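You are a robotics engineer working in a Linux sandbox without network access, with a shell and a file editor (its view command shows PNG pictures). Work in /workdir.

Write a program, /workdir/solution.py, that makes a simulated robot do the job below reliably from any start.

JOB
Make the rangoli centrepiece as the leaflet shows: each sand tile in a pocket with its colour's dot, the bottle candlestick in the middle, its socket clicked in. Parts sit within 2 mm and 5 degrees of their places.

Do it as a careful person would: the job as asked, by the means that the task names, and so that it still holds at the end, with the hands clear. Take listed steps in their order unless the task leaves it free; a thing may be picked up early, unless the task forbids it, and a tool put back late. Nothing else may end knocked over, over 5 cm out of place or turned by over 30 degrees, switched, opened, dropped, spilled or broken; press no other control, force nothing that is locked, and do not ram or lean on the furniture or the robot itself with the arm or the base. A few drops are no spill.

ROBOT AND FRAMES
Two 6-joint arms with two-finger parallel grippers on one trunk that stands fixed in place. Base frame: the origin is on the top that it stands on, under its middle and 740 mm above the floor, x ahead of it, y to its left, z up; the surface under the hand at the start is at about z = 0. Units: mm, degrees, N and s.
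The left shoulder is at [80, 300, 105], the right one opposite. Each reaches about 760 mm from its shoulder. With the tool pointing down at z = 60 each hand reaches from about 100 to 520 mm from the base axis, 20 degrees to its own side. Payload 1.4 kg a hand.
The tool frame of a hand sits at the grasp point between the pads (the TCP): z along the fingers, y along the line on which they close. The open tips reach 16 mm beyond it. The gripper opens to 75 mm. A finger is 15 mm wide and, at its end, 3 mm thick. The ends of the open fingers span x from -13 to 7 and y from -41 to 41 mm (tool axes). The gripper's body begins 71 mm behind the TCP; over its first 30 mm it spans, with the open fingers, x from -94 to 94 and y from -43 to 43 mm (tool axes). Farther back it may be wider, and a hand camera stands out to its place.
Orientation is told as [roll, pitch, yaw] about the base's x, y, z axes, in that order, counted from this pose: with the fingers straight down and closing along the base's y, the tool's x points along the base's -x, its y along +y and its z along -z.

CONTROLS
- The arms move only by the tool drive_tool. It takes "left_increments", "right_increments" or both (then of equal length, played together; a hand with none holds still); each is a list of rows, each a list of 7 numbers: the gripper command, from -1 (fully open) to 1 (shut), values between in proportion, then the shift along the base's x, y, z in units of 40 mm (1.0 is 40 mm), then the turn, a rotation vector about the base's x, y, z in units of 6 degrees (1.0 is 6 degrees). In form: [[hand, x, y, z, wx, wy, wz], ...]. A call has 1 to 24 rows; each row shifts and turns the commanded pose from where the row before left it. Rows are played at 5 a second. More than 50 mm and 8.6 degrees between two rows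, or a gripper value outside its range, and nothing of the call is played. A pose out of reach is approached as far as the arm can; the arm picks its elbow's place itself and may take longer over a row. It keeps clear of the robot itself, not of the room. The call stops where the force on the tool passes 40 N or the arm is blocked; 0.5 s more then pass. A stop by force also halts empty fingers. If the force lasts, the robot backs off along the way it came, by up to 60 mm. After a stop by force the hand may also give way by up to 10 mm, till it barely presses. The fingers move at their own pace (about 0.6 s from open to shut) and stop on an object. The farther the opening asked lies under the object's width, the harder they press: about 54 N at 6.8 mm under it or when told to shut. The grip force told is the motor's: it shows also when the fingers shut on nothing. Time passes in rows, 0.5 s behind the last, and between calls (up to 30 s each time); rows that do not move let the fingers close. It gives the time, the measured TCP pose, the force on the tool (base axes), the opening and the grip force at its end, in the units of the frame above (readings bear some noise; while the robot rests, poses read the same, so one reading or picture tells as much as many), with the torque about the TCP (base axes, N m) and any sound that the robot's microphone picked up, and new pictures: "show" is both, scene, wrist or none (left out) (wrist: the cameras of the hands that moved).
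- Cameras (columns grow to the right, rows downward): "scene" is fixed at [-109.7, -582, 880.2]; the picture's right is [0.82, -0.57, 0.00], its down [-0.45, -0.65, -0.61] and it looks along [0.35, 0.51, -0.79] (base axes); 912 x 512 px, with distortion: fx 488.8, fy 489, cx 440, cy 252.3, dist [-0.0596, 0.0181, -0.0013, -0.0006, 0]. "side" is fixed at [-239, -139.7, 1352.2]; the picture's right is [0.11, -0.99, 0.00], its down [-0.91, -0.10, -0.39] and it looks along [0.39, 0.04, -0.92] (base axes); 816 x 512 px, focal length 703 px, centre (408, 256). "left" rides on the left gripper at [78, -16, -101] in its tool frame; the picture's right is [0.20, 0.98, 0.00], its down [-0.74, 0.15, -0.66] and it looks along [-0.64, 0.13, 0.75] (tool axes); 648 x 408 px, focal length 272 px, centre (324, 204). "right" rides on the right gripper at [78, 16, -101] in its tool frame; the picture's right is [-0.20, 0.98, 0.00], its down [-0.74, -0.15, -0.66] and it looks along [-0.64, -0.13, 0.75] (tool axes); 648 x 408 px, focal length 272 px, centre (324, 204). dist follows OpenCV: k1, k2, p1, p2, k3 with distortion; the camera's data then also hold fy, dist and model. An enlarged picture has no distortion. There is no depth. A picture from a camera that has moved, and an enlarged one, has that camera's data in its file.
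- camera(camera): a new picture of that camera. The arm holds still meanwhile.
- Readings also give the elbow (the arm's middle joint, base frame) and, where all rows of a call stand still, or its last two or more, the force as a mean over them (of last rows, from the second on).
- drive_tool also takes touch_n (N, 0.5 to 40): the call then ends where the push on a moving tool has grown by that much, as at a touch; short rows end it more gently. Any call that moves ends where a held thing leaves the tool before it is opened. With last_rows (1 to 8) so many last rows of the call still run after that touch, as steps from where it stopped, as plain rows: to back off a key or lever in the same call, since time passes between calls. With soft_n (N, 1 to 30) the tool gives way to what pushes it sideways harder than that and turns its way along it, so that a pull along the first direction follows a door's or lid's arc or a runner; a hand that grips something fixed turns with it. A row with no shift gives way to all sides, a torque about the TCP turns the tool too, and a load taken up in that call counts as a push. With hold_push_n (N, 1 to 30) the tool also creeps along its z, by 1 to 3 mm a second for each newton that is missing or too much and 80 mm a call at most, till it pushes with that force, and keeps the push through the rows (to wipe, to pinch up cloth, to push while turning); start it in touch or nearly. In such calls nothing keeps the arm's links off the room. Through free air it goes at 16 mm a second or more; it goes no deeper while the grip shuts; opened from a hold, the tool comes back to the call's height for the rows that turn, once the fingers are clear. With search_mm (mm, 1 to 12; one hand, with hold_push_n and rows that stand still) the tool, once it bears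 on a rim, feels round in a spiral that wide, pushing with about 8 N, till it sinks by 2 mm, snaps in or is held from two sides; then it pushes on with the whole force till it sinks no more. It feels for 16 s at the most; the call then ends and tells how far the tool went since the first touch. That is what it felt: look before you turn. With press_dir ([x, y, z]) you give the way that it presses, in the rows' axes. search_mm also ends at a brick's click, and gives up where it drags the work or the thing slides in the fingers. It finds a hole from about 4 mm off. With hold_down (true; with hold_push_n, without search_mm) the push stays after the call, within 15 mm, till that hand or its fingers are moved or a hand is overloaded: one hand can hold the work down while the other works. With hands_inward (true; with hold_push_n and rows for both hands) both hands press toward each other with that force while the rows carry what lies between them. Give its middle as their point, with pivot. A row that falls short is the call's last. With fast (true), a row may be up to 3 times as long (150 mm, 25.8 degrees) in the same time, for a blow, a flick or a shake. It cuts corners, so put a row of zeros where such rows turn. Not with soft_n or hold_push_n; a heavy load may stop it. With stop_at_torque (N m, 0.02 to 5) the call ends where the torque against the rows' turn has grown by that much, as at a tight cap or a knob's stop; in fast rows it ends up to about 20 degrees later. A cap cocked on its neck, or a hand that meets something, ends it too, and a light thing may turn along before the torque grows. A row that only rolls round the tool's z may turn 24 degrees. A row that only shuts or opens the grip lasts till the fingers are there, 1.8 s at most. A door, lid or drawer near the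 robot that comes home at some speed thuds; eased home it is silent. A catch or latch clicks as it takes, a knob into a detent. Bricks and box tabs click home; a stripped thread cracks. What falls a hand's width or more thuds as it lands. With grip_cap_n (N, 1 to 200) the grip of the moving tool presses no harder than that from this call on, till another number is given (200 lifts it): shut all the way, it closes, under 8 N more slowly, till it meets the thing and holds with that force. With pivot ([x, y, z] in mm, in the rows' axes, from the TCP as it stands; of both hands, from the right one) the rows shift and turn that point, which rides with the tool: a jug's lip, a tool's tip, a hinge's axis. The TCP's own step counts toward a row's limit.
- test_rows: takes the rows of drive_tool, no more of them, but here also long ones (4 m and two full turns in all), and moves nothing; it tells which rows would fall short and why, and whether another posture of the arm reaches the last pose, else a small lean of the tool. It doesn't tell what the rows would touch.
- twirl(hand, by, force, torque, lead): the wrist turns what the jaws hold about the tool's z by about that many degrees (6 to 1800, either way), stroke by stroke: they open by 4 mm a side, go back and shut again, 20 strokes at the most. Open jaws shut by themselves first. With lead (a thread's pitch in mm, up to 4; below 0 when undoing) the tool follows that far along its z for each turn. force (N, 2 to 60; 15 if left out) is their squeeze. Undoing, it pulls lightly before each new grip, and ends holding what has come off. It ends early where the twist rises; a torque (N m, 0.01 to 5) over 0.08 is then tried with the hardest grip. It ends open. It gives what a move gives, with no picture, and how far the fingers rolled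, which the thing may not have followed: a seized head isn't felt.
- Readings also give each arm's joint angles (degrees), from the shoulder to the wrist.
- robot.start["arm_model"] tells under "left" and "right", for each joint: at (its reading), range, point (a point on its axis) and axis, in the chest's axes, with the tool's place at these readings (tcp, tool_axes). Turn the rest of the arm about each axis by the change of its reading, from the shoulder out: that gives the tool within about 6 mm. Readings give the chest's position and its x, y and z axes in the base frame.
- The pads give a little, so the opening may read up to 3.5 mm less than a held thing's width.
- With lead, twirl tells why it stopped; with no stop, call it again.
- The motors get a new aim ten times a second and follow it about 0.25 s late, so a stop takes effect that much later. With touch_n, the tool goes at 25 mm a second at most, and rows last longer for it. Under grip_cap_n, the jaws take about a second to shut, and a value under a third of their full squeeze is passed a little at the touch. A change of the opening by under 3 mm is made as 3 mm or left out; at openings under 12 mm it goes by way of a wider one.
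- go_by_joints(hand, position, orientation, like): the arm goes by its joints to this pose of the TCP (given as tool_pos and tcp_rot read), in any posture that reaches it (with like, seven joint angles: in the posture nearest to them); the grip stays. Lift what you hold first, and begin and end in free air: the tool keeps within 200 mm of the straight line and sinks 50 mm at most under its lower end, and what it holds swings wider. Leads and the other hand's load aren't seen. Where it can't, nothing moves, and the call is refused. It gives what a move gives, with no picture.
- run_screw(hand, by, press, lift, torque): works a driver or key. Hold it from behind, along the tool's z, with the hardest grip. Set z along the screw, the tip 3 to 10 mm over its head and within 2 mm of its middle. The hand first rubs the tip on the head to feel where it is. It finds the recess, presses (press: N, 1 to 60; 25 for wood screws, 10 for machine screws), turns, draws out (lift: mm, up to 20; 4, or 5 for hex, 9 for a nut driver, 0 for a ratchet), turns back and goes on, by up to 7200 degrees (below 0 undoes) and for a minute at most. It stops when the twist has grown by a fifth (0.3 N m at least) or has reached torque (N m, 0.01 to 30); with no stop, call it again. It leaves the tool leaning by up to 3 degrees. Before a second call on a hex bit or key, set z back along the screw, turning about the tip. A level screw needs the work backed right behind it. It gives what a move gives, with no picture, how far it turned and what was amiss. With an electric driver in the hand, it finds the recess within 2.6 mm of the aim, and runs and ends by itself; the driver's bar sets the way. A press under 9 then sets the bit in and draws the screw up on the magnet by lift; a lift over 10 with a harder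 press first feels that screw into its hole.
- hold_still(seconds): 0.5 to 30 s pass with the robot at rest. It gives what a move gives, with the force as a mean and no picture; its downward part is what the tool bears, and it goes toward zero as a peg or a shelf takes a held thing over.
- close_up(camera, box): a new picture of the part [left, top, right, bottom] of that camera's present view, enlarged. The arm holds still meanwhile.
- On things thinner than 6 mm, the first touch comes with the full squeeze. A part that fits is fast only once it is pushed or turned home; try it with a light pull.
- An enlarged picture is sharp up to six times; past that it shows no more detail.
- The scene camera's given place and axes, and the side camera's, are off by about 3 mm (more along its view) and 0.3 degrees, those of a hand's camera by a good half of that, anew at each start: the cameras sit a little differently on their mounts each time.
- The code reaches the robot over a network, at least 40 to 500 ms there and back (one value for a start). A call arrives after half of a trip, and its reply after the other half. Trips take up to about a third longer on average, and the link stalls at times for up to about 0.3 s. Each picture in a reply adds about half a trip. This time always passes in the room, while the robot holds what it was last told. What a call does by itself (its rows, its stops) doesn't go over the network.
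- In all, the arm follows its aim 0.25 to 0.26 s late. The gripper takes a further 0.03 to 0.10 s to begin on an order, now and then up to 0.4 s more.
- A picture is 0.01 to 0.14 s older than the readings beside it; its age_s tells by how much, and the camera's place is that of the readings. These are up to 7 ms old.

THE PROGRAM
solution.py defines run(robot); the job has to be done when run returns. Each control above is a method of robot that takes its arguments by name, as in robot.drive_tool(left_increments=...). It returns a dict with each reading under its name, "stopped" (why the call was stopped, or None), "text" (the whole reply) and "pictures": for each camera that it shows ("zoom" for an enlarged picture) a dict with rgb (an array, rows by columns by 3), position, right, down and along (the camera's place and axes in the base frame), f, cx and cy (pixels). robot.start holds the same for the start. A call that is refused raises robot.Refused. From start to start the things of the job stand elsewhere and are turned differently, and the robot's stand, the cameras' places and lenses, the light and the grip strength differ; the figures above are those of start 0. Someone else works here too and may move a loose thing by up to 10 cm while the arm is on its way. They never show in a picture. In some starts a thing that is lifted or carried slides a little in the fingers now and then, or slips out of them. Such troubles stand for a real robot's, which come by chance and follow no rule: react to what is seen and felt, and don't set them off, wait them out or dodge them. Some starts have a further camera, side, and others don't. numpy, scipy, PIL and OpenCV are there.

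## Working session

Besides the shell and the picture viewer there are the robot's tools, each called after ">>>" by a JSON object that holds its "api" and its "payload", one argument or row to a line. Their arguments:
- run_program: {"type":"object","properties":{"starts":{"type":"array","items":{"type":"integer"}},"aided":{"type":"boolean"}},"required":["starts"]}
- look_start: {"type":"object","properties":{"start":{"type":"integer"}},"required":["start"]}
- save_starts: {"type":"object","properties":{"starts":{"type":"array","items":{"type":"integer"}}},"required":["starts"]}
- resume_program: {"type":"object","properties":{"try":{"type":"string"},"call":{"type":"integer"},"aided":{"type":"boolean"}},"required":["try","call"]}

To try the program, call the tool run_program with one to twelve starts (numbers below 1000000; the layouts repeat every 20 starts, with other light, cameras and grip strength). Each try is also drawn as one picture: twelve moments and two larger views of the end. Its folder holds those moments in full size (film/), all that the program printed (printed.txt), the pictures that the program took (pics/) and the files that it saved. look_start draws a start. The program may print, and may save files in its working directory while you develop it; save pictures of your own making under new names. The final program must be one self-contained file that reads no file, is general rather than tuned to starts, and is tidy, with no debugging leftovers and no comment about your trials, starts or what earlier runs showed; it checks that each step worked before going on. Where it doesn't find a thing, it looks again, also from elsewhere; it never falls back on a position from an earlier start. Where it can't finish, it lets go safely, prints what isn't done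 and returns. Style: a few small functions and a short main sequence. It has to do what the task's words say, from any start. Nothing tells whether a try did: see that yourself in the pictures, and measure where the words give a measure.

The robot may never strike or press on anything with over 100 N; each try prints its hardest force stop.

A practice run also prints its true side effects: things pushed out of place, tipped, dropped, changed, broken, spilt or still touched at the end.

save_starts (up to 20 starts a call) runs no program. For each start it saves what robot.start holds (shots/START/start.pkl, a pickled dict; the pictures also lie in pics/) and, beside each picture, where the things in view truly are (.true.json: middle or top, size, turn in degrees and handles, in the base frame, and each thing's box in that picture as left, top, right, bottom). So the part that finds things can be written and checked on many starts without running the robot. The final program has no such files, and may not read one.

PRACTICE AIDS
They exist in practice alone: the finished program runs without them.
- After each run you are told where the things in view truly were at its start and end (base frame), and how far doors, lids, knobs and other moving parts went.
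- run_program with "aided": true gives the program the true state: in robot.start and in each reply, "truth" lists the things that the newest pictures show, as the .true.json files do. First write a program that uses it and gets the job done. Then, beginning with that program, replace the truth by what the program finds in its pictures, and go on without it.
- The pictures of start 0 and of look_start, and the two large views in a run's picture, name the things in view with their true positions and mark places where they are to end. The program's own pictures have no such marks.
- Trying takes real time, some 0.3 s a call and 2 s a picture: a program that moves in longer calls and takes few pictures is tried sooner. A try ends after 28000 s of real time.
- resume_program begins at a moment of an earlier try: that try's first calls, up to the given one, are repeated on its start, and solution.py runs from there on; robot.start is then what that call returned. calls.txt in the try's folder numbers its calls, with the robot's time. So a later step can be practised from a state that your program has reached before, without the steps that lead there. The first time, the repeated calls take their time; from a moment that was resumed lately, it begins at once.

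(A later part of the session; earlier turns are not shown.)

View /workdir/v/a.png

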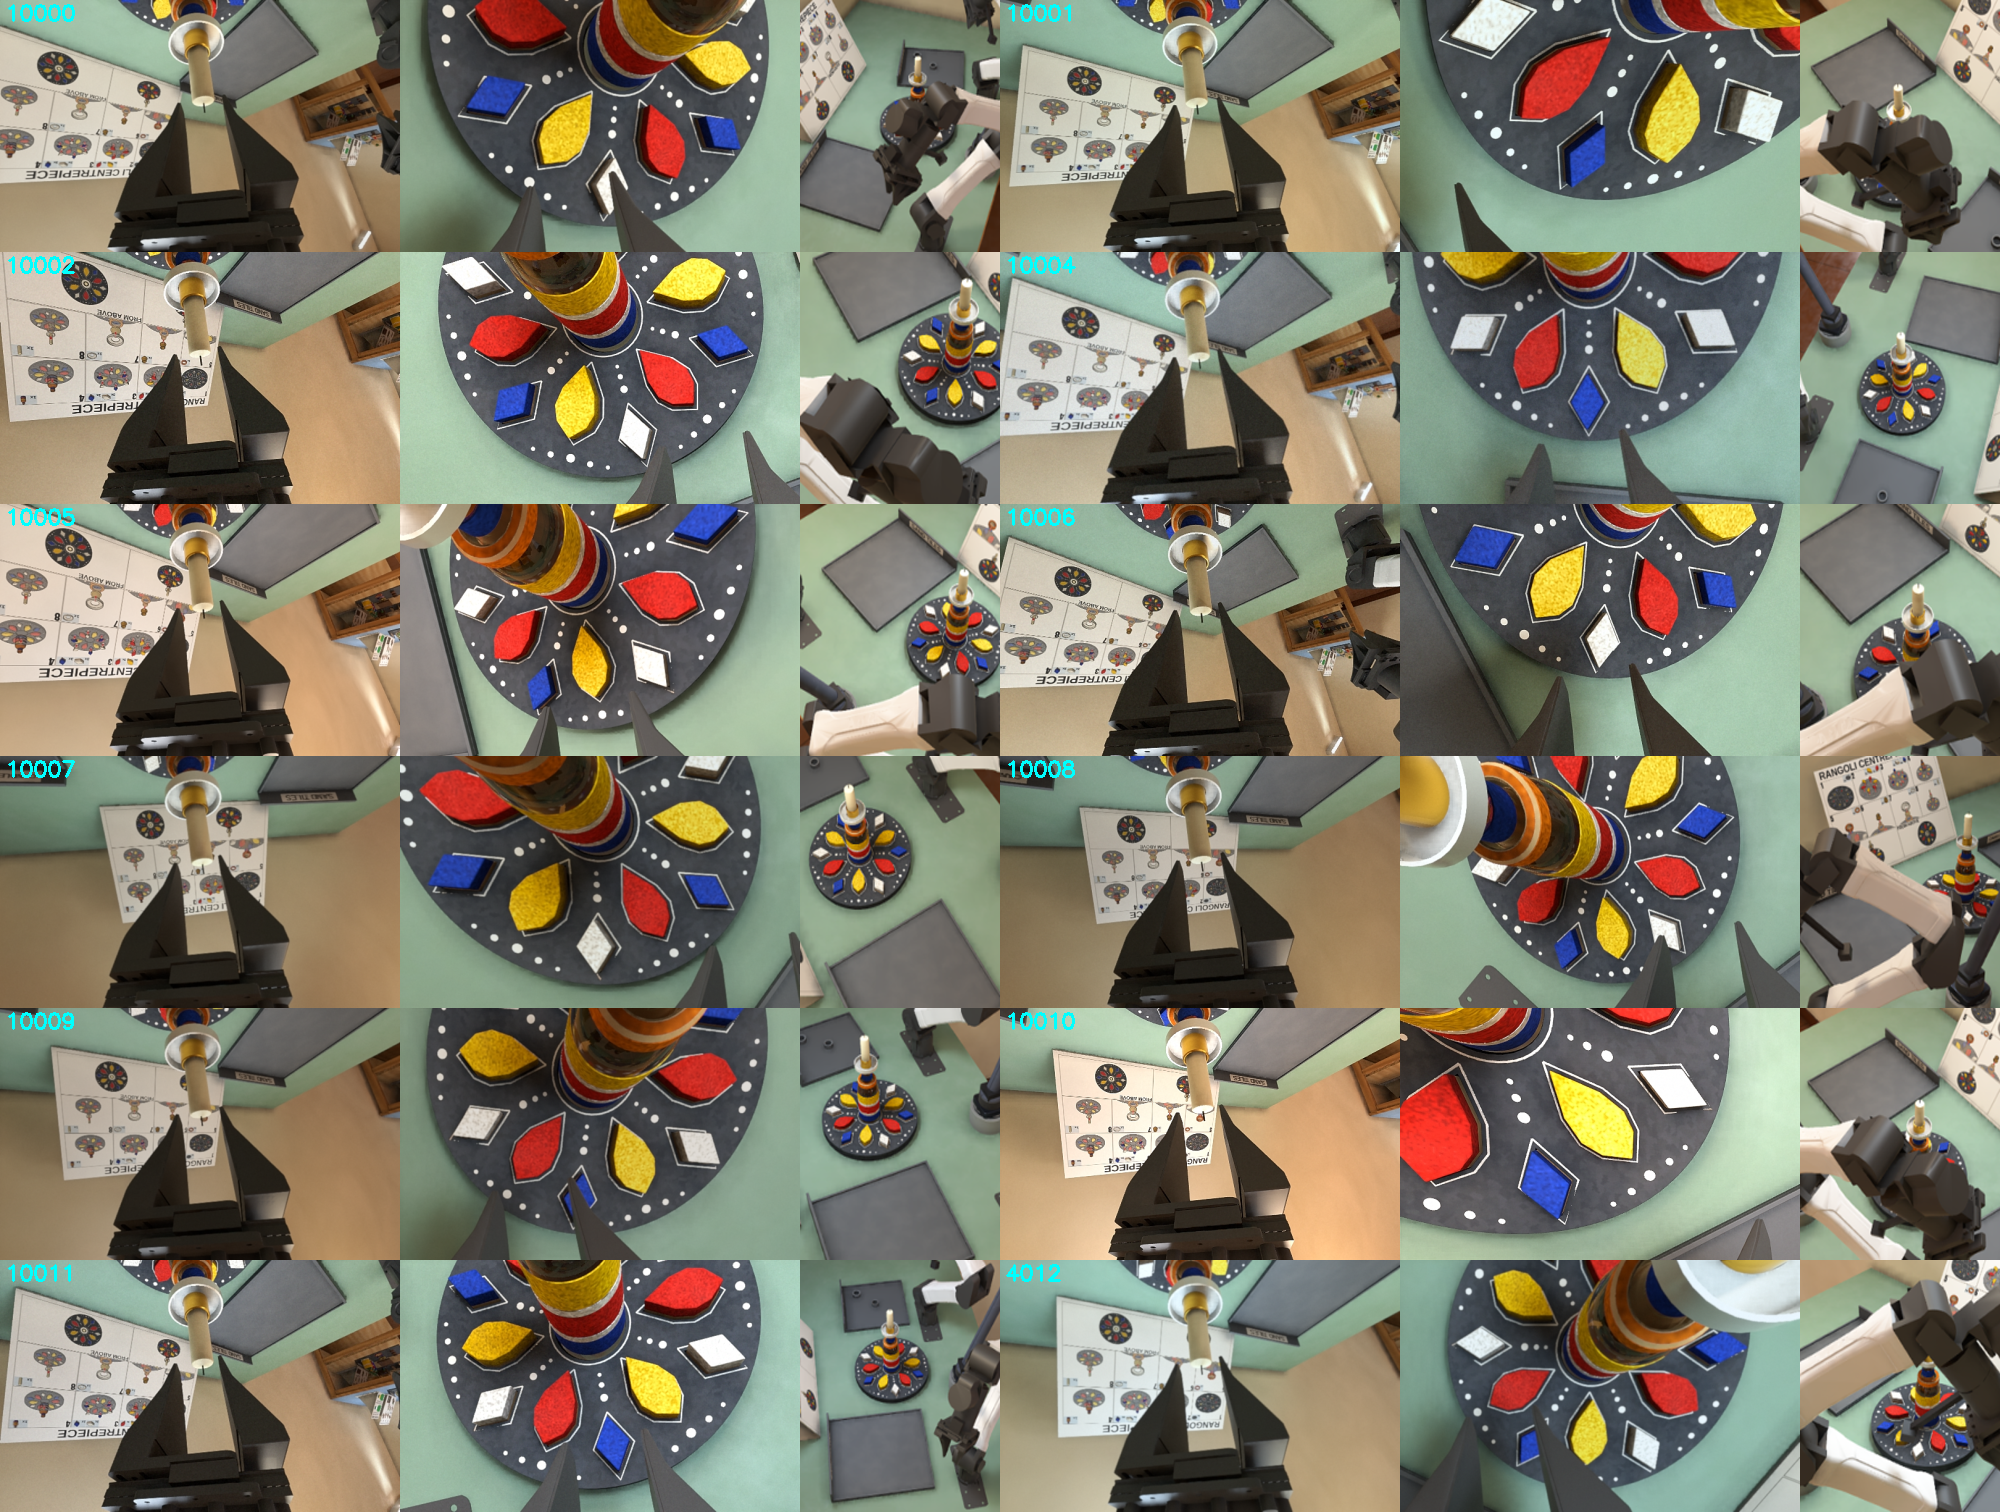

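```bash
cd /workdir; sed -n 520,1000p solution.py
```

```text
def balanced(view):
    """The picture with the table's green brought to the standard."""
    rgb = cv2.GaussianBlur(view.rgb.astype(np.float32), (0, 0), 0.7)
    green, warm, bright = tints(rgb * view.arm.cast)
    table = (green > 0.15) & (warm < 0.35) & (warm < green) & (bright > 95)
    if table.sum() > 1000:
        view.arm.gain = TABLE_GREEN / np.median(rgb[table], axis=0)
    return rgb * view.arm.gain


def outline_of(pixels):
    """The convex outline of the pixels, its area and its middle."""
    hull = cv2.convexHull(np.float32(pixels))
    m = cv2.moments(hull)
    return hull, m["m00"], np.array([m["m10"], m["m01"]]) / (m["m00"] + 1e-9)


def blobs(view, colours):
    mask = cv2.morphologyEx(view.mask(colours), cv2.MORPH_CLOSE, np.ones((5, 5) if " " in colours else (1, 1)))
    contours = cv2.findContours(cv2.morphologyEx(mask, cv2.MORPH_OPEN, np.ones((3, 3))), cv2.RETR_EXTERNAL,
                                cv2.CHAIN_APPROX_SIMPLE)[0]
    return [outline_of(np.vstack([c[:, 0] + nudge for nudge in product((-0.4, 0.4), repeat=2)])) for c in contours]


def lay_on_blob(view, kind, colours, T, blob):
    """Slide a part, resting as T, under a blob; gives how well their outlines agree and the pose."""
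    hull, area, middle = blob
    T, shape = T.copy(), SHAPES[kind]
    height = T[2, 3] + T[2, 2] * shape.height / 2
    T[:2, 3] = view.ground(middle, height)[:2] - T[:2, 2] * shape.height / 2
    for _ in range(3):
        points = shape.patch(T, view.T[:3, 3], colours)
        model, size, centre = outline_of(view.pixels(points)) if len(points) else (None, 0, None)
        if not 0.4 < size / area < 2.5:
            return 0, T
        T[:3, 3] += view.ground(middle, height) - view.ground(centre, height)
    shared = cv2.intersectConvexConvex(hull, model + np.float32(middle - centre))[0]
    return shared / (area + size - shared), T


def rest_poses(kind):
    return [pose(rz=turn) for turn in range(0, {"petal": 360, "diamond": 180}.get(kind.split()[-1], 1), 12)]


def colour_share(view, kind, T, others=()):
    """The share of the part's coloured faces that show their colour, or None where too little of it is in sight."""
    shape, eye = SHAPES[kind], view.T[:3, 3]
    telling = shape.bits & ~bits_of("wood shade")
    faces = shape.facing(T, eye) & (telling > 0)[:, None]
    points = apply(T, (shape.corners[:-1] + shape.corners[1:] + shape.next[:-1] + shape.next[1:])[faces] / 4)
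    weight = np.abs(((eye - points) * (shape.normals[faces] @ T[:3, :3].T)).sum(1))
    clear = in_sight(view, points, [(shape, T), *others])
    if weight[clear].sum() <= 0.5 * weight.sum():
        return None
    x, y = view.pixels(points[clear]).round().astype(int).T
    return np.average(view.colours[y, x] & telling[faces.nonzero()[0]][clear] > 0, weights=weight[clear])


def sightings_of(view, kind, colours, floor):
    """Where the blobs of these colours may be such a part, each with a score up to 1."""
    for blob in blobs(view, colours):
        place = view.ground(blob[2], SHAPES[kind].height / 3)
        if 80 < blob[1] / view.scale(place) ** 2 < 7000 and floor(place) is not None:
            fits = [lay_on_blob(view, kind, colours, pose(z=floor(place)) @ rest, blob) for rest in rest_poses(kind)]
            agreement, T = max(fits, key=lambda fit: fit[0])
            score = np.sqrt(agreement * (colour_share(view, kind, T) or 0)) if agreement > 0.55 else 0
            if score > 0.62:
                yield SimpleNamespace(kind=kind, T=T, score=score, view=view, spot=blob[2], place=None)


def explains(part, sight):
    """Whether what was sighted is just this part again."""
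    outline = outline_of(sight.view.pixels(corners_of(part.kind, part.T)))[0]
    inside = cv2.pointPolygonTest(outline, tuple(sight.spot), True)
    return inside > -2 or norm((middle_of(part) - middle_of(sight))[:2]) < 22


def confirm(sight, views, others):
    """Refine a sighted part's pose; gives how well all pictures that should show it bear it out, up to 1."""
    shape, shares = SHAPES[sight.kind], {view: colour_share(view, sight.kind, sight.T, others) for view in views}
    shown = sorted((view for view in views if shares[view] is not None), key=lambda view: -shares[view])
    if not shown:
        return 0
    sight.T = fit_edges(shown[:3], shape, sight.T, [4, 4, 0.1, 0.05, 0.05, 4], 3 + shape.height / 25, others)[0]
    better = shown[:(len(shown) * 2 + 2) // 3]
    detail = sum(view.scale(sight.T[:3, 3]) for view in better)
    return np.mean([colour_share(view, sight.kind, sight.T, others) or 0 for view in better]) * min(1, detail) ** 0.5


def middle_of(part):
    return apply(part.T, [0, 0, SHAPES[part.kind].height / 2])


# ---------------------------------------------------------------- a map of heights over the table

CELL, MAP_CORNER, MAP_SIZE = 2, np.array([-200, -800]), np.array([480, 800])
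MAP_POINTS = np.insert(np.moveaxis(np.indices(MAP_SIZE), 0, -1) * CELL + MAP_CORNER, 2, 0, axis=-1).astype(np.float32)
# Length and width of each tray, and its holder rings. The tall side with the label is the far one.
TRAYS = [(296, 259, []), (237, 220, [(-1.5, 3), (62.5, -56)])]
TRAY_FLOOR, TRAY_RIM, TRAY_WALL = 6, 12, 42


def cells(points):
    return tuple(np.clip(((points[..., :2] - MAP_CORNER) / CELL + 0.5).astype(int), 0, MAP_SIZE - 1).T)


def height_map(solids):
    """The height of the solids over each cell; what they overhang counts as filled."""
    slices = [apply(T, np.vstack(rings)) for shape, T in solids for rings in zip(shape.corners, shape.corners[1:])]
    heights = np.zeros(MAP_SIZE, np.float32)
    for points in sorted(slices, key=lambda points: points[:, 2].max()):
        outline = cv2.convexHull(np.column_stack(cells(points)[::-1]).astype(np.int32))
        cv2.fillConvexPoly(heights, outline, float(points[:, 2].max()))
    return heights


def disc(size):
    return cv2.getStructuringElement(cv2.MORPH_ELLIPSE, (size, size))


def convex(mask):
    """The cells within the convex outline of these."""
    filled = np.zeros(MAP_SIZE, np.uint8)
    return cv2.fillConvexPoly(filled, cv2.convexHull(cv2.findNonZero(mask)), 1) if mask.any() else filled


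def circle(x, y, radius):
    return np.array(CIRCLE) * radius + [x, y]


def rectangle(x0, x1, y0, y1):
    return [(x0, y0), (x1, y0), (x1, y1), (x0, y1)]


def ever_seen(views, colour):
    """The cells where some picture shows this colour on the table."""
    seen = np.zeros(MAP_SIZE, np.uint8)
    for view in views:
        seen |= sample(cv2.erode(view.mask(colour), None), view.pixels(MAP_POINTS))
    return seen


def find_tray(green, length, width):
    """The place of a rectangle of this size with the table's green round it; its far wall hides the green there."""
    best = []
    for turn in range(-35, 36):
        x, y, _ = np.moveaxis(apply(pose(rz=-turn), MAP_POINTS[:221, :221] - MAP_POINTS[110, 110]), -1, 0)
        outside = np.maximum(np.abs(x) - length / 2, np.abs(y) - width / 2) - 1.5
        pattern = np.tanh(outside / 2) * (np.abs(outside) < 10) * (x < length / 2)
        fit = cv2.filter2D(green.astype(np.float32), -1, pattern)
        best.append((fit.max(), *MAP_POINTS.reshape(-1, 3)[fit.argmax()], turn))
    return pose(*max(best)[1:4], rz=max(best)[4])


def furniture(green, views):
    """The trays and the robot's own feet, as solids."""
    solids = [(prism(circle(0, 0, 65), 600), pose())]
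    for hand in SIDE:
        feet = prism(circle(0, 0, 52), 150), prism(rectangle(-40, 40, -105, 105), 12)
        solids += [(shape, pose(*arm_base(hand)[:2])) for shape in feet]
    for length, width, holders in TRAYS:
        x, y, T = length / 2, width / 2, find_tray(green, length, width)
        wall, middle = prism(rectangle(-2, 2, -y, y), TRAY_WALL), T @ pose(x - 2)
        near = sorted(views, key=lambda view: norm(view.T[:3, 3] - middle[:3, 3]))[:12]
        solids += [(prism(rectangle(-x, x, -y, y), TRAY_FLOOR), T),
                   (wall, fit_edges(near, wall, middle, [2, 1, 0.05, 0.02, 0.02, 0.5], 6)[0]),
                   (prism(rectangle(-2, 2, -y, y), TRAY_RIM), T @ pose(2 - x))]
        solids += [(prism(rectangle(-x, x, -2, 2), TRAY_RIM), T @ pose(0, side * (y - 2))) for side in (-1, 1)]
        solids += [(prism(circle(0, 0, 15), 18), T @ pose(*at)) for at in holders]
    return solids


def leaflet_heights(views, bare):
    """The leaflet leans back from its lower edge, which is where white begins on cells never seen bare."""
    paper = ever_seen(views, "white") & ~bare & (np.abs(MAP_POINTS[..., 0] - 550) < 130)
    paper = convex(cv2.morphologyEx(paper, cv2.MORPH_OPEN, np.ones((15, 35))))
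    return np.minimum(np.maximum.accumulate(paper).cumsum(0) * CELL * 2.1, 300)


class Room:
    """The heights, bare and with ever wider margins round them."""

    def __init__(self, heights):
        self.layers = [heights.astype(np.float32)]
        for size, rise in ((3, 0.5), (7, 6.5), (9, 8), (21, 12)):
            self.layers.append(cv2.dilate(self.layers[-1], disc(size)) + rise)

    def crowding(self, points):
        """How many of the points strike something, and a price for coming near."""
        at = cells(points)
        hits, *near = ((points[:, 2] < layer[at]).sum() for layer in self.layers)
        return hits, 25 * (near[0] > 0) + np.sqrt(near) @ [3, 1, 0.3, 0.03]


# ---------------------------------------------------------------- driving an arm

class Arm:
    """One arm with its gripper and camera. Poses given to it are true ones; its readings are off by its errors."""

    def __init__(self, robot, hand):
        self.robot, self.hand, self.errors = robot, hand, ERROR_MEAN.copy()
        self.cast = self.gain = np.ones(3)
        self.opening, self.play, self.q, self.load, self.heard = 75, 0, None, None, ""
        self.note(robot.start)
        self.mount = inv(self.reading) @ camera_pose(robot.start["pictures"][hand])
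        self.rest = np.array([-45 * SIDE[hand], -55, 115, 80, 0, 0])
        self.neighbour = balls(hand, self.rest) * [1, -1, 1, 1]
        self.walls, self.tried = (680, -540, 540), []

    def note(self, reply):
        roll, pitch, yaw = reply[self.hand + "_tcp_rot"]
        self.reading = pose(*reply[self.hand + "_tool_pos"], rz=yaw) @ pose(ry=pitch) @ pose(rx=roll) @ FINGERS_DOWN
        before, self.q = self.q, joints(self.hand, self.reading)
        if before is not None:
            self.play = np.clip(self.play - (self.q[0] - before[0]) / self.errors[21], -1, 1)
        self.force, self.width = reply[self.hand + "_force"], reply[self.hand + "_width"]
        self.heard += reply.get("heard", "")

    def tool_at(self, q):
        return true_tool(self.hand, self.errors, q, self.play)

    @property
    def tool(self):
        return self.tool_at(self.q)

    def off(self, goal):
        """How far the held part is from a pose."""
        return between(goal, self.tool @ self.load.held)

    def angles(self, T, rounds=3):
        """Motor angles that bring the tool to T."""
        q = joints(self.hand, T)
        for _ in range(rounds if leeway(q) > -8 else 0):
            q = joints(self.hand, links(self.hand, q)[2] @ inv(self.tool_at(q)) @ T)
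        return q

    def body(self):
        """Points of the hand and of what it holds, in the tool's axes."""
        if self.load is None:
            return hand_points(self.hand, round(self.opening))
        return np.vstack([hand_points(self.hand, round(self.width)), corners_of(self.load.kind, self.load.held)])

    def crowding(self, q, room, body):
        """As the room's, at these angles; the walls, the resting other arm and this arm's own links count too."""
        own, (far, right, left) = balls(self.hand, q), self.walls
        x, y, _, radius = own[8:].T
        clearance = min(gap(own[-2:], own[:8]) - 8, gap(own[8:], self.neighbour) - 20,
                        (np.min([far - x, y - right, left - y], 0) - radius).min())
        hits, price = room.crowding(apply(self.tool_at(q), body))
        return hits + max(0, -clearance), price

    def drive(self, aims, rest=2):
        """Pass through these motor poses."""
        steps = [between(a, b) / [40, 40, 40, 6, 6, 6] for a, b in zip([self.reading] + aims, aims)]
        rows = [[1 - self.opening / 37.5, *map(float, step)] for step in steps + [np.zeros(6)] * rest]
        for first in range(0, len(rows), 24):
            reply = self.robot.drive_tool(**{self.hand + "_increments": rows[first:first + 24]})
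            self.note(reply)
            if reply["stopped"]:
                raise Trouble(f"the {self.hand} arm was stopped: {reply['stopped']}")

    def shift(self, step, pace=12):
        count = int(max(norm(step[:3]) / pace, norm(step[3:]) / 4)) + 1
        self.drive([moved(self.reading, np.array(step) * (k + 1) / count) for k in range(count)])

    def way_to(self, T):
        return between(self.reading, links(self.hand, self.angles(T))[2])

    def settle(self, T, within=1.0):
        """Go straight to T and take up what the soft joints leave over."""
        for attempt in range(6):
            step = self.way_to(T)
            if max(norm(step[:3]), norm(step[3:])) < within:
                return
            if attempt > 1 and norm(step[:3]) > 5:
                raise Trouble(f"the {self.hand} arm does not get to its place")
            self.shift(step * (1 if attempt == 0 or norm(step[:3]) > 3 else 0.7))

    def swing(self, corners):
        """Go by the joints through these motor angles."""
        legs = [waypoints(self.hand, a, b, 28, 7.5) for a, b in zip([self.q] + corners, corners)]
        self.drive([links(self.hand, q)[2] for leg in legs for q in leg], rest=5)

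    def grip(self, opening):
        self.opening = min(opening, 75)
        self.drive([])

    def look(self, points=None):
        """A picture, enlarged round the points if any are given."""
        if points is None:
            return View(self, self.robot.camera(camera=self.hand)["pictures"][self.hand])
        lens = self.robot.start["pictures"][self.hand]
        size = np.array(lens["rgb"].shape[1::-1])
        P = apply(inv(self.tool @ self.mount @ pose(*self.errors[15:21])), points)
        pixels = np.clip(P[:, :2] / np.maximum(P[:, 2:], 1) * lens["f"] + [lens["cx"], lens["cy"]], 0, size)
        half = size / 2 * np.clip(((np.ptp(pixels, axis=0) + 24) / size).max(), 0.2, 0.95)
        middle = np.clip((pixels.min(0) + pixels.max(0)) / 2, half, size - half)
        box = np.r_[middle - half, middle + half].tolist()
        return View(self, self.robot.close_up(camera=self.hand, box=box)["pictures"]["zoom"])


def waypoints(hand, a, b, mm, degrees):
    """Joint angles from a to b, at most so far apart at the tool."""
    probes = [links(hand, q)[2] for q in np.linspace(a, b, 8)]
    steps = np.array([between(A, B) for A, B in zip(probes, probes[1:])]) * 7
    count = int(max(norm(steps[:, :3], axis=1).max() / mm, norm(steps[:, 3:], axis=1).max() / degrees)) + 1
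    return np.linspace(a, b, count + 1)[1:]


def route(arm, goal, room):
    """Motor angles to pass on a short, clear way to the goal; the shoulder lifts the hand over what stands between."""
    body = arm.body()
    allowed = max(arm.crowding(q, room, body)[0] for q in (arm.q, goal))

    @cache
    def price(a, b):
        steps = waypoints(arm.hand, a, b, 10, 4)
        hits, near = np.transpose([arm.crowding(q, room, body) for q in steps])
        return len(steps) + 5 * near.sum() + 1000 * hits.sum() if hits.max() <= allowed else np.inf

    def exits(q, fold, scatter):
        folded = np.r_[q[0], (q + fold * (arm.rest - q))[1:]]
        ways = [folded - [0, lift, 0, 0, 0, 0] + RNG.normal(size=6) * scatter for lift in (0, 3, 6, 10, 16, 24, 34)]
        return [tuple(np.clip(way, JOINT_LOW + 1, JOINT_HIGH - 1)) for way in ways]

    best, least = None, np.inf
    for fold, scatter in [(0, 0), (0.3, 0), (0.7, 0)] + [(0, 15)] * 12:
        for way in product([tuple(arm.q)], exits(arm.q, fold, scatter), exits(goal, fold, scatter), [tuple(goal)]):
            cost = price(*way[:2]) + price(*way[2:])
            if cost + len(waypoints(arm.hand, *way[1:3], 10, 4)) < least and cost + price(*way[1:3]) < least:
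                best, least = way, cost + price(*way[1:3])
        if least < (3000 if scatter or fold > 0.5 else 1000):
            break
    if best is None:
        raise Trouble(f"there is no clear way for the {arm.hand} arm")
    return [np.array(q) for q in dict.fromkeys(best)][1:]


def viewpoint(arm, target, room):
    """Motor angles of some clear pose whose camera sees round the target, from near and from above if it can."""
    around = np.insert(circle(*target[:2], 12)[::4], 2, target[2], axis=1)

    def screened(eyes):
        return room.crowding(np.linspace(around, eyes, 60).reshape(-1, 3))[0]

    for far in np.linspace(0, 1, 8000) ** 0.7:
        sight = pose(*target, *RNG.normal(size=2) * (10 + 30 * far)) @ pose(rz=RNG.uniform(0, 360)) @ FINGERS_DOWN
        aside = pose(rx=-RNG.uniform(12, 25), ry=RNG.normal() * 12)
        camera = sight @ pose(z=-RNG.uniform(190, 260 + 500 * far)) @ aside
        q = joints(arm.hand, camera @ inv(arm.mount))
        if (leeway(q) > 4 and arm.crowding(q, room, arm.body()) == (0, 0)
                and screened(camera[:3, 3]) <= screened(around + [0, 0, camera[2, 3] - target[2]]) + 30 * far ** 2):
            return q
    raise Trouble(f"the {arm.hand} camera cannot be brought to see there")


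# ---------------------------------------------------------------- choosing how to move a part

STANDOFF, LIFT = pose(z=-35), 18


def grasps(width, height, depth=11.5, turns=(0,), centre=0, along=(0,), price=0, exact_from=-90):
    """Tool poses in the part's axes; the pads meet the part at this height, so far beyond the TCP.

    Only the exact ones, from that pitch on, serve to set it home; with the others it is fetched to a free spot.
    """
    return [SimpleNamespace(width=width, opening=min(width + 14, 75), price=price + abs(pitch) / 20,
                            T=pose(centre, rz=turn) @ pose(x, 0, height + 3 * abs(sin(pitch)), ry=-pitch)
                            @ FINGERS_DOWN @ pose(-1, 0, -depth), exact=pitch >= exact_from)
            for turn, x, pitch in product(turns, along, (-28, -20, -10, 0, 10, 20, 28, 35, 45))]


def rough_grasps(outline, centre, turns):
    """Grasps from any side, under which a tile turns in the fingers; they serve to fetch one out of a tight spot."""
    widths = [2 * np.abs((np.array(outline) - [centre, 0]) @ [-sin(turn), cos(turn)]).max() for turn in turns]
    return [way for turn, width in zip(turns, widths)
            for way in grasps(width, 13, turns=(turn,), centre=centre, along=(-3, 3), price=10, exact_from=90)]


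GRASPS = {
    "petal": grasps(30, 13, turns=(0, 180), centre=6) + grasps(30, 17.5, turns=(0, 180), centre=6, price=8)
    + grasps(55.6, 13, turns=(90, -90), price=8) + rough_grasps(PETAL, 3, range(0, 360, 8)),
    "diamond": grasps(24, 13, price=0.5) + grasps(20.6, 13, turns=(31, -31)) + grasps(39.6, 13, turns=(90,), price=4)
    + grasps(20.6, 13, turns=(31, -31), along=(-7, 7), price=4)
    + grasps(20.6, 17.5, turns=(31, -31), along=(-7, 0, 7), price=9) + rough_grasps(DIAMOND, 0, range(0, 180, 6)),
    "ring": grasps(46, 7.5) + grasps(46, 11.5, price=9), "bottle": grasps(27, 134, 4),
    # Under a pitch of 0 these parts hide the candlestick from the camera, and a push tilts the hand.
    "dish": grasps(56, 7.5, exact_from=0) + grasps(56, 11.5, price=9, exact_from=0),
    "socket": grasps(26, 28, 10, exact_from=0), "candle": grasps(20, 55, 7, exact_from=0)}
# The turns about its upright axis under which a part looks the same.
ALIKE = {"petal": [0], "diamond": [0, 180], **{kind: range(0, 360, 15) for kind in PROFILES}}


def form_of(kind):
    return kind.split()[-1]


def price_of(arm, way, T, room, then):
    """How awkward a grasp is at a part's pose T, on the way there and after the shift that follows; inf if barred."""
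    tool = T @ way.T
    if leeway(joints(arm.hand, tool)) < -2:
        return np.inf
    price = way.price + 10 * sum(norm(between(tool, tried)) < 12 for tried in arm.tried)
    body = grasp_points(arm.hand, round(way.opening), round(way.width))
    for P in (tool, tool @ STANDOFF, then @ tool):
        q = arm.angles(P, 1)
        hits, near = arm.crowding(q, room, body) if leeway(q) > 2 else (1, 0)
        if hits > 0:
            return np.inf
        price += near / 4 + 2 / leeway(q) + abs(q[5]) / 600
    return price


def holds(arm, kind, T, room, rise, among=None):
    """For each grasp that works on a part at T and above it: its least price, and the part's pose turned to suit."""
    ways, turned = GRASPS[form_of(kind)], [T @ pose(rz=turn) for turn in ALIKE[form_of(kind)]]
    best = {k: min(((price_of(arm, ways[k], U, room, pose(z=rise)), U) for U in turned), key=lambda hold: hold[0])
            for k in among or [k for k, way in enumerate(ways) if way.exact]}
    return {k: hold for k, hold in best.items() if hold[0] < np.inf}


def moves(arm, part, takes, place, sets):
    """The ways to bring a part to a place with one grasp."""
    return [SimpleNamespace(price=takes[k][0] + sets[k][0], arm=arm, part=part, place=place, start=takes[k][1],
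                            goal=sets[k][1], index=k, grasp=GRASPS[form_of(part.kind)][k])
            for k in takes.keys() & sets.keys()]


# ---------------------------------------------------------------- the bench: what is known, and looking for it

# Swing, shoulder, elbow, wrist turn and roll of the right arm for a first look over the table.
SURVEY = [(-45, -15, 60, -20, 90), (-10, -30, 90, -20, 90), (25, -15, 60, -20, 90), (60, -10, 60, -20, 90),
          (50, -20, 100, 0, 0), (60, -5, 70, 20, -90), (25, -35, 90, 20, -90), (-10, -5, 70, 20, -90),
          (-45, -30, 90, 20, -90), (-20, -25, 100, 0, 0)]
# Each part of the candlestick: its foot's height over the slate's top, and how far it slides down to get there.
STACK = {"bottle": (-6, 6), "ring": (102, 42), "socket": (132, 12), "dish": (148, 22), "candle": (150, 20)}
# How far a part's pose may be off what is known of it: when it rests, was set in, is held, or has slid in the hold.
RESTING, SET_IN = [3, 3, 1.5, 0.4, 0.4, 4], [1.5, 1.5, 2, 3, 3, 2]
HELD, SLID = [1.2, 0.8, 1.2, 1.2, 2, 2], [5, 1, 4, 1.5, 6, 3]
STEPS = ["petal", "diamond", *STACK]
CANDLESTICK = Shape(CIRCLE, PROFILES["bottle"][:-2] + [(r, z + 138, colour) for r, z, colour in PROFILES["socket"][4:]])
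SLATE, COLUMN = prism(circle(0, 0, SLATE_RADIUS), SLATE_TOP), prism(circle(0, 0, 30), 240)


class Bench:
    """The arms, the slate with its places, the furniture and the parts."""

    def __init__(self, arms):
        self.arms = arms
        self.slate, self.places, self.parts, self.doubts, self.tall = None, [], [], [], []
        self.fixed = np.maximum(165, np.minimum(2.1 * (MAP_POINTS[..., 0] - 465), 300))

    def solids(self, without=()):
        """The parts, the slate and the taller furniture."""
        return ([(SHAPES[part.kind], part.T) for part in self.parts if not any(part is other for other in without)]
                + ([] if self.slate is None else [(SLATE, self.slate @ pose(z=-SLATE_TOP))]) + self.tall)

    def heights(self, without=()):
        return np.maximum(self.fixed, height_map(self.solids(without)))

    def rim(self, z=0, radius=SLATE_RADIUS):
        return apply(self.slate, np.insert(circle(0, 0, radius), 2, z, axis=1))

    def room_at(self, T, part=None):
        """The room for a hand that takes or sets a part at T; high up on the candlestick, that is not in its way."""
        return Room(self.heights([part] + [p for p in self.parts if p.place and p.kind in STACK and T[2, 3] > 60]))

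    def floor(self, point):
        """The height of what a part would stand on there; None off the work area."""
        if norm(point[:2] - self.slate[:2, 3]) < SLATE_RADIUS:
            return SLATE_TOP
        height = np.median(self.fixed[cells(circle(*point[:2], 12))])
        return min(height, TRAY_FLOOR) if height < 20 and self.table[cells(point)] else None

    def wary_room(self):
        """The room with allowance for lost parts, which may stand anywhere, also on the candlestick."""
        lost = [kind for kind in STACK if self.missing(kind) > 0]
        tallest = max((SHAPES[kind].height + 15 for kind in lost if kind in ("bottle", "candle")), default=0)
        columns = [(COLUMN, self.slate)] if lost and any(part.place for part in self.parts) else []
        return Room(np.maximum(self.heights(), height_map(columns)).clip(tallest))
```

```bash
cd /workdir; sed -n 1000,1477p solution.py
```

```text
    def travel(self, arm, goal, room=None):
        """Take one arm to these motor angles, with the other one out of the way."""
        room = room or Room(self.heights())
        for other in self.arms:
            if other is not arm and np.abs(other.q - other.rest).max() > 5:
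                other.swing(route(other, other.rest, room))
        arm.swing(route(arm, goal, room))

    def aim_at(self, target, arm=None):
        """Bring an arm, by default the nearer one, to where its camera sees the target; gives the arm."""
        arm, room = arm or min(self.arms, key=lambda arm: norm(target - arm_base(arm.hand))), self.wary_room()
        self.travel(arm, viewpoint(arm, target, room), room)
        return arm

    def survey(self):
        room = self.wary_room()
        for arm in self.arms:
            side = SIDE[arm.hand]
            for swing, shoulder, elbow, turn, roll in SURVEY:
                self.travel(arm, np.array([side * swing, shoulder, elbow, 84, side * turn, side * roll]), room)
                yield arm.look()

    def explore(self):
        """Calibrate on the slate, first from high up and then from nearer, and map the table."""
        for arm in self.arms:
            arm.errors = ERROR_MEAN.copy()
        views, sightings, known = list(self.survey()), [], 0
        for arm in self.arms:
            arm.cast = arm.gain = colour_cast([view for view in views if view.arm is arm])
        for wanted in (4, 5):
            for arm in self.arms:
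                for _ in range(wanted):
                    sightings += self.sight_slate(views[known:])
                    known = len(views)
                    if self.slate is None:
                        raise Trouble("the slate was not found")
                    views.append(self.aim_at(self.slate[:3, 3], arm).look(self.rim()))
            self.slate = calibrate(self.arms, sightings, self.slate)
            for view in views:
                view.update()
            self.map_table(views)
            self.places = self.read_places([view for view, _ in sightings])
            self.take_stock(views)
        return self

    def map_table(self, views):
        """Note the furniture and the table's extent; walls may stand along its edges."""
        self.green, self.parts = ever_seen(views, "green"), []
        solids, table = furniture(self.green, views), convex(cv2.erode(self.green, np.ones((15, 15)))) > 0
        self.tall = [solid for solid in solids if solid[0].height > 20]
        self.fixed = np.maximum(height_map(solids), leaflet_heights(views, self.green | (height_map(solids) > 0)))
        self.table = table & (MAP_POINTS[..., 0] > 60) & (MAP_POINTS[..., 0] < 680)
        x, y, _ = MAP_POINTS[table].T
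        for arm in self.arms:
            arm.walls = max(x.max(), 680), min(y.min(), -540), max(y.max(), 540)

    def sight_slate(self, views):
        sightings = []
        for view in views:
            S = see_slate([view], self.slate)
            if S is not None:
                self.slate = pose(*S[:2, 3], SLATE_TOP, rz=heading(S)) if self.slate is None else self.slate
                sightings.append((view, inv(view.T) @ S))
        return sightings

    def read_places(self, views):
        """The pockets, each for the colour that its dot shows, and the places of the candlestick's parts."""
        places = []
        for form, colours, first, radius, dot in [("petal", ("yellow", "red"), 0, 70, 74),
                                                  ("diamond", ("white", "blue"), 30, 95, 95)]:
            turns = range(first, 360, 60)
            dots = apply(self.slate, [(dot * cos(turn), dot * sin(turn), -POCKET_DEPTH) for turn in turns])
            votes = [sum(sample(view.mask(colour), view.pixels(dots)).astype(int) for view in views)
                     for colour in colours]
            places += [SimpleNamespace(kind=f"{colours[k]} {form}", T=pose(rz=turn) @ pose(radius, 0, -POCKET_DEPTH),
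                                       slide=POCKET_DEPTH) for turn, k in zip(turns, np.argmax(votes, 0))]
        return places + [SimpleNamespace(kind=kind, T=pose(z=z), slide=slide) for kind, (z, slide) in STACK.items()]

    def missing(self, kind):
        return sum(place.kind == kind for place in self.places) - sum(part.kind == kind for part in self.parts)

    def open_places(self):
        return [place for place in self.places if not any(part.place is place for part in self.parts)]

    def slate_in(self, view):
        """The slate's pose as this picture has it; None unless it is level, as a fit to a few dots may not be."""
        S = see_slate([view], self.slate)
        return S if S is not None and tilt(S) < 1.2 else None

    def follow_slate(self, S):
        """Take note if the slate, seen at S, has been moved with all that is on it; tells whether it has."""
        if S is None or norm(between(self.slate, S)[[0, 1, 5]] * [1, 1, 2]) < 8 + abs(S[2, 3] - SLATE_TOP):
            return False
        self.slate = pose(*S[:2, 3], SLATE_TOP, rz=heading(S))
        for part in self.parts:
            part.T = self.slate @ part.place.T if part.place else part.T
        return True

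    def is_gone(self, part, views):
        """Whether the pictures that should show the part show neither its colours nor its edges."""
        others = self.solids([part])
        shares = {view: colour_share(view, part.kind, part.T, others) for view in views}
        views = [view for view in views if shares[view] is not None and view.scale(part.T[:3, 3]) > 1]
        return bool(views) and max(shares[view] for view in views) < 0.15 and fit_edges(
            views, SHAPES[part.kind], part.T, RESTING, 6, others)[1] < 0.5

    def take_stock(self, views):
        """Forget the parts that are gone and add those that are newly seen; tells whether anything has changed."""
        before = self.stock()
        self.follow_slate(self.slate_in(views[-1]))
        for part in [part for part in self.parts if self.is_gone(part, views)]:
            if part.place:
                part.place = None
            else:
                self.forget(part)
        for kind, colours in KEYS:
            sights = [sight for view in views * (self.missing(kind) > 0)
                      for sight in sightings_of(view, kind, colours, self.floor)]
            for sight in sorted(sights, key=lambda sight: -sight.score):
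                if self.missing(kind) > 0 and not self.explained(sight):
                    sight.score = confirm(sight, views, self.tall) * sight.score ** (0.25 * (kind != 'bottle'))
                    (self.parts if sight.score > 0.68 else self.doubts).append(sight)
        return before != self.stock()

    def stock(self):
        return [id(self.slate)] + [(id(part), id(part.place)) for part in self.parts]

    def explained(self, sight):
        return any(explains(part, sight) for part in self.parts)

    def forget(self, part):
        """Strike a part off, and note where to look for it first."""
        self.parts = [other for other in self.parts if other is not part]
        self.doubts += [SimpleNamespace(kind=part.kind, T=pose(*RNG.normal(size=2) * off) @ part.T, score=2 - off / 100)
                        for off in (0, 30, 60)]

    def search(self):
        """Look round till no part is missing: where one may be, then where the table was hidden, then all over."""
        unseen = (self.green == 0) & (self.heights() == 0) & self.table & (MAP_POINTS[..., 0] < 620)
        for attempt in range(30):
            lost = [kind for kind in SHAPES if self.missing(kind) > 0]
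            self.doubts = sorted((doubt for doubt in self.doubts if doubt.kind in lost), key=lambda doubt: doubt.score)
            if not lost:
                return
            if attempt in (12, 24):
                self.take_stock(list(self.survey()))
                continue
            if self.doubts and self.doubts[-1].score > RNG.uniform(0.3, 0.7):
                target = self.doubts.pop().T[:3, 3]
            else:
                target = MAP_POINTS.reshape(-1, 3)[cv2.blur(np.float32(unseen), (15, 15)).argmax()]
            unseen &= norm(MAP_POINTS - target, axis=2) > 70
            with suppress(Trouble):
                self.take_stock([self.aim_at(np.r_[target[:2], 15]).look()])
        raise Trouble("not found: " + ", ".join(lost))

    def free_spots(self):
        """Level places on the table or a tray with room for any part."""
        heights, reach = self.heights(), disc(41)
        level = (cv2.dilate(heights, reach) == cv2.erode(heights, reach)) & (
            (heights == TRAY_FLOOR) | (cv2.erode(self.green, reach) > 0))
        return np.c_[MAP_POINTS[level][:, :2], heights[level]][::23]

    def lift(self, part):
        """How far a part has to rise to be clear of what it stands in or on."""
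        return LIFT + (STACK[part.kind][1] if part.kind in STACK and part.T[2, 3] > 60 else 0)

    def plan(self, wanted):
        """The best move toward filling one of these places; what lies loose on the slate, or in the way, goes first."""
        def near(parts, T, radius):
            return [[part] for part in parts if norm((part.T - T)[:2, 3]) < radius]

        loose, kinds = [part for part in self.parts if part.place is None], {place.kind for place in wanted}
        due, later = ([part for part in loose if (part.kind in kinds) == now] for now in (True, False))
        later.sort(key=lambda part: norm((part.T - due[0].T)[:2, 3]))
        for parts in near(loose, self.slate, SLATE_RADIUS) + [due] + near(later, due[0].T, 110):
            if options := self.options(parts, parts[0].kind in kinds):
                return min(options, key=lambda move: move.price + RNG.uniform(0, 0.5))
        raise Trouble(f"no arm can bring the {due[0].kind} to its place")

    def options(self, parts, due):
        """Moves of one of these parts: home if they are due, and to a free spot if that is barred or awkward."""
        places = [place for place in self.open_places() if any(place.kind == part.kind for part in parts)]
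        room = self.room_at(self.slate @ places[0].T, parts[0] if len(parts) == 1 else None)
        sets = [(arm, place, holds(arm, place.kind, self.slate @ place.T, room, place.slide + LIFT))
                for place, arm in product(places, self.arms)]
        rooms = [self.room_at(part.T, part) for part in parts]
        for among in (None, range(len(GRASPS[form_of(parts[0].kind)]))):
            takes = [(arm, part, holds(arm, part.kind, part.T, room, self.lift(part), among))
                     for part, room in zip(parts, rooms) for arm in self.arms]
            if any(price < 14 for _, _, take in takes for price, _ in take.values()):
                break
        pairs = [(take, put) for take, put in product(takes, sets)
                 if take[2] and put[2] and take[1].kind == put[1].kind]
        direct = [move for (arm, part, take), (other, place, put) in pairs if due and arm is other
                  for move in moves(arm, part, take, place, put)]
        return direct if any(move.price < 17 for move in direct) else direct + self.detours(pairs)

    def detours(self, pairs):
        """Moves to a free spot from which one arm or the other can bring the part home."""
        room, spots, options = Room(self.heights()), self.free_spots(), []
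        for _ in range(1500 * bool(pairs)):
            (arm, part, take), (other, place, put) = pairs[RNG.integers(len(pairs))]
            ways = norm(spots - part.T[:3, 3], axis=1) + norm(spots - (self.slate @ place.T)[:3, 3], axis=1)
            pick = min(RNG.integers(len(spots), size=8), key=lambda k: ways[k])
            T = pose(*spots[pick], rz=RNG.uniform(0, 360))
            first = moves(arm, part, take, None, holds(arm, part.kind, T, room, LIFT, take))
            then = first and moves(other, part, holds(other, part.kind, T, room, LIFT, put), place, put)
            if then:
                options.append(min(first, key=lambda move: move.price))
                options[-1].price += min(move.price for move in then) + ways[pick] / 100
            if len(options) > 25:
                break
        return options


# ---------------------------------------------------------------- moving a part

def measure_part(bench, arm, part, wide):
    """Find the part's pose anew from a wide picture and an enlarged one; strike it off if they do not show it."""
    others, shape = bench.solids([part]), SHAPES[part.kind]
    T, share = fit_edges([wide], shape, part.T, RESTING, 7, others)
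    if share > 0.35:
        T, share = fit_edges([arm.look(corners_of(part.kind, T))], shape, T, [1.5, 1.5, 1.5, 0.4, 0.4, 2], 3, others)
    if share < 0.48:
        bench.forget(part)
        raise Trouble(f"the {part.kind} is not where it was")
    part.T = T


def check_seat(bench, arm, part, place):
    """Count the part as placed if it is seen to sit right; the slate in the same picture serves as the mark."""
    wide, others = arm.look(), bench.solids([part])
    S = bench.slate_in(wide)
    goal = (bench.slate if S is None else S) @ place.T
    T, share = fit_edges([arm.look(corners_of(part.kind, goal))], SHAPES[part.kind], goal, SET_IN, 5, others)
    clicked = part.kind == "socket" and "snap" in arm.heard
    if clicked or share < 0.55 and part.kind in STACK and (colour_share(wide, part.kind, goal, others) or 0) > 0.5:
        T = goal
    elif share < 0.55:
        raise Trouble(f"the {part.kind} is not seen in its place")
    part.T, rise = T, (corners_of(part.kind, T) - corners_of(part.kind, goal))[:, 2]
    if np.abs(rise).max() > 3.5 or norm((T - goal)[:2, 3]) > 3 or tilt(inv(goal) @ T) > 4:
        raise Trouble(f"the {part.kind} does not sit right")
    part.place, part.T = place, bench.slate @ place.T


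def measure_load(arm):
    """Find anew how the part sits in the fingers; between the pads it can slide down, and turn about their line."""
    part, shape = arm.load, SHAPES[arm.load.kind]
    view = arm.look(corners_of(part.kind, arm.tool @ part.held))
    view.T, view.tool = inv(view.tool) @ view.T, np.eye(4)
    T, share = fit_edges([view], shape, part.held, HELD, 6)
    for slide in np.arange(0, min(shape.height / 2, 25), 4) if share < 0.6 else ():
        slid = fit_edges([view], shape, part.held @ pose(z=-slide), SLID, 10)[0]
        slid, found = fit_edges([view], shape, slid, HELD, 3)
        T, share = (slid, found - 0.15) if found - 0.15 > share else (T, share)
    if share < 0.45:
        raise Trouble(f"the {part.kind} cannot be made out in the fingers")
    part.held = T


def measure_slate(bench, arm):
    """The slate's pose as this camera has it now; once the bottle stands on it, that serves as the mark."""
    S = bench.slate_in(arm.look())
    if bench.follow_slate(S):
        raise Trouble("the slate has been moved")
    stack = {part.kind: part for part in bench.parts if part.place and part.kind in STACK}
    if arm.load.kind in STACK and stack:
        T = (bench.slate if S is None else S) @ stack["bottle"].place.T
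        view = arm.look(apply(T @ pose(z=55), prism(circle(0, 0, 27), 115).skin))
        others = bench.solids([stack["bottle"], stack.get("socket")])
        others.append((SHAPES[arm.load.kind], arm.tool @ arm.load.held))
        shape = CANDLESTICK if "socket" in stack else SHAPES["bottle"]
        B, share = fit_edges([view], shape, T, [3, 3, 2, 0.7, 0.7, 0.1], 5, others)
        S = B @ inv(stack["bottle"].place.T) if share > 0.5 else None
    if S is None:
        raise Trouble(f"the place for the {arm.load.kind} cannot be made out")
    return S


def let_go(arm, width):
    arm.grip(width + 14)
    arm.load = None
    arm.shift(np.r_[arm.tool[:3, :3] @ STANDOFF[:3, 3], 0, 0, 0])


def approach(bench, move):
    """Bring the hand before the part and measure it: from there, or first from elsewhere if it is hidden from there."""
    arm, part, before = move.arm, move.part, move.grasp.T @ STANDOFF
    arm.opening, part.T = move.grasp.opening, move.start
    eye = apply(part.T @ before, arm.mount[:3, 3])
    screened = hidden(corners_of(part.kind, part.T), eye, triangles_of(bench.tall)).mean() > 0.3
    if screened:
        bench.aim_at(apply(part.T, [0, 0, SHAPES[part.kind].height + 3]), arm)
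    else:
        bench.travel(arm, arm.angles(part.T @ before))
    wide = arm.look()
    if bench.take_stock([wide]):
        raise Trouble("something has been moved")
    measure_part(bench, arm, part, wide)
    barred = price_of(arm, move.grasp, part.T, bench.room_at(part.T, part), pose()) == np.inf
    if barred and norm(between(move.start, part.T)) > 3:
        raise Trouble(f"the {part.kind} needs another grasp")
    if screened:
        bench.travel(arm, arm.angles(part.T @ before))


def pick_up(bench, move):
    """Grip the part and lift it."""
    arm, part, way = move.arm, move.part, move.grasp
    with suppress(Trouble):
        arm.settle(part.T @ way.T @ pose(z=-14), 1.5)
        arm.settle(part.T @ way.T, 0.8)
        arm.grip(0)
    bench.forget(part)
    if not (way.width - 5 if way.exact else 15) < arm.width < way.width + (1 if way.exact else 3):
        let_go(arm, max(way.width, arm.width - 10))
        raise Trouble(f"the fingers missed the {part.kind}")
    arm.load, part.held, part.index = part, inv(arm.tool) @ part.T, move.index
    arm.shift([0, 0, bench.lift(part), 0, 0, 0], 6)
    if part.kind in STACK:
        with suppress(Trouble):
            measure_load(arm)
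        arm.shift([0, 0, max(0, part.T[2, 3] + bench.lift(part) - (arm.tool @ part.held)[2, 3]), 0, 0, 0], 6)


def press_home(arm, goal):
    """Lower the held part until it bears; tells whether it is home. The arm's flex hides part of a gap."""
    def home():
        return arm.off(goal)[2] + max(arm.force[2] / 7, 1.9) < 3.2

    with suppress(Trouble):
        arm.shift([0, 0, -arm.off(goal)[2] - 4, 0, 0, 0], 3)
        if not home():
            arm.shift(np.r_[-0.7 * arm.off(goal)[:2], -2.5, 0, 0, 0])
    return home()


def slide_home(arm, goal):
    """Lower the held part along the candlestick, in short steps that keep it on the axis; tells whether it is home.

    The bottle tips easily, so only the socket is pressed, till it snaps in, and the ring lightly, which centres it.
    """
    off, lag, snaps, arm.heard = arm.off(goal), 0, arm.load.kind == "socket", ""
    with suppress(Trouble):
        while "snap" not in arm.heard and off[2] > {"socket": -9, "ring": -0.5}.get(arm.load.kind, 2):
            if norm(off[:2]) > 5 or lag > (20 if snaps and off[2] < 7 else 4.5):
                break
            step = np.clip(off[2] - 1, 2, 5)
            arm.shift(np.r_[-0.6 * off[:2], -step, 0, 0, 0], 3)
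            lag, off = lag + step + arm.off(goal)[2] - off[2], arm.off(goal)
    return "snap" in arm.heard if snaps else off[2] < 5


def set_in(bench, move):
    """Bring the held part over its place, line it up and press it home.

    A tile that keeps missing is aimed a little short or long, as the camera is least sure along its line of sight.
    """
    arm, part = move.arm, move.part
    above = pose(z=move.place.slide + LIFT) @ move.goal
    bench.travel(arm, arm.angles(above @ inv(part.held)))
    for nudge in (0, 0, -1.5, 1.5):
        measure_load(arm)
        goal = measure_slate(bench, arm) @ inv(bench.slate) @ move.goal
        sight = (goal - arm.tool @ arm.mount)[:2, 3]
        aim = pose(*nudge * (part.kind in TILES) * sight / norm(sight)) @ goal @ inv(part.held)
        arm.settle(pose(z=move.place.slide + 8) @ aim, 1.5)
        arm.settle(pose(z=move.place.slide + 3) @ aim, 0.6)
        if slide_home(arm, goal) if goal[2, 3] > 60 else press_home(arm, goal):
            return release(bench, arm, goal, move.place)
        arm.shift([0, 0, move.place.slide + 8, 0, 0, 0])
        arm.settle(above @ inv(part.held), 2)
    raise Trouble(f"the {part.kind} does not go into its place")


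def set_aside(bench, arm, goal):
    """Stand the held part on a free spot."""
    bench.travel(arm, arm.angles(pose(z=LIFT) @ goal @ inv(arm.load.held)))
    with suppress(Trouble):
        measure_load(arm)
    arm.settle(pose(z=6) @ goal @ inv(arm.load.held), 1.5)
    press_home(arm, goal)
    release(bench, arm, goal, None)


def release(bench, arm, goal, place):
    """Ease any push, let go and look how the part stands."""
    part = arm.load
    if arm.force[2] > 4:
        arm.shift([0, 0, 2, 0, 0, 0])
    let_go(arm, arm.width + 1)
    part.T, bench.doubts = goal, []
    bench.parts.append(part)
    if place:
        check_seat(bench, arm, part, place)
    else:
        measure_part(bench, arm, part, arm.look())


def carry_out(bench, move):
    """Make a move; till a part is home, the poses tried count against trying them again."""
    arm, part = move.arm, move.part
    move.arm.tried += [move.start @ move.grasp.T, move.goal @ move.grasp.T]
    approach(bench, move)
    pick_up(bench, move)
    if move.place:
        set_in(bench, move)
        move.arm.tried = []
    else:
        set_aside(bench, move.arm, move.goal)


def free_hand(bench, arm):
    """After trouble: note a part that has slipped out, or stand the held one on the nearest free spot."""
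    part = arm.load
    arm.grip(0)
    if arm.width < 12:
        part.T, arm.load, bench.doubts = arm.tool @ part.held, None, []
        return bench.forget(part)
    room = Room(bench.heights())
    for spot in sorted(bench.free_spots(), key=lambda spot: norm(spot - arm.tool[:3, 3])):
        for _, goal in holds(arm, part.kind, pose(*spot, rz=RNG.uniform(0, 360)), room, LIFT, [part.index]).values():
            return set_aside(bench, arm, goal)
    let_go(arm, arm.width)


# ---------------------------------------------------------------- the job

MOST_STEPS, MOST_REPEATS, MOST_SEARCHES = 70, 6, 3


def look_again(bench):
    """Check from another side each part that lies at an open place of its kind."""
    for part, place in product(bench.parts, bench.open_places()):
        if part.place is None and part.kind == place.kind and norm((part.T - bench.slate @ place.T)[:2, 3]) < 8:
            with suppress(Trouble):
                check_seat(bench, bench.aim_at(middle_of(part)), part, place)


def next_step(bench):
    """Do the next thing that the leaflet asks for; tells whether all is done."""
    for arm in bench.arms:
        if arm.load:
            free_hand(bench, arm)
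    bench.search()
    look_again(bench)
    for step in STEPS:
        if places := [place for place in bench.open_places() if place.kind.endswith(step)]:
            bench.search()
            carry_out(bench, bench.plan(places))
            return False
    bench.take_stock([bench.aim_at(point).look(bench.rim()) for point in bench.rim(20, 80)[::12]])
    return not bench.open_places()


def run(robot):
    arms, bench, done, troubles = [Arm(robot, hand) for hand in SIDE], None, False, Counter()
    for arm in arms:
        arm.swing([np.r_[arm.q[0], -15, arm.q[2:]], arm.rest])
    for _ in range(MOST_STEPS):
        try:
            bench = bench or Bench(arms).explore()
            done = next_step(bench)
        except Exception as trouble:
            print("Trouble:", trouble)
            troubles[str(trouble).partition(":")[0]] += 1
        if done or max(troubles.values(), default=0) > MOST_REPEATS or troubles["not found"] >= MOST_SEARCHES:
            break
    if not done:
        print("Not done:", ", ".join(place.kind for place in bench.open_places()) if bench else "all of it")
    for arm in arms if bench else ():
        with suppress(Trouble):
            if arm.load:
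                free_hand(bench, arm)
            bench.travel(arm, arm.rest, bench.wary_room())
```

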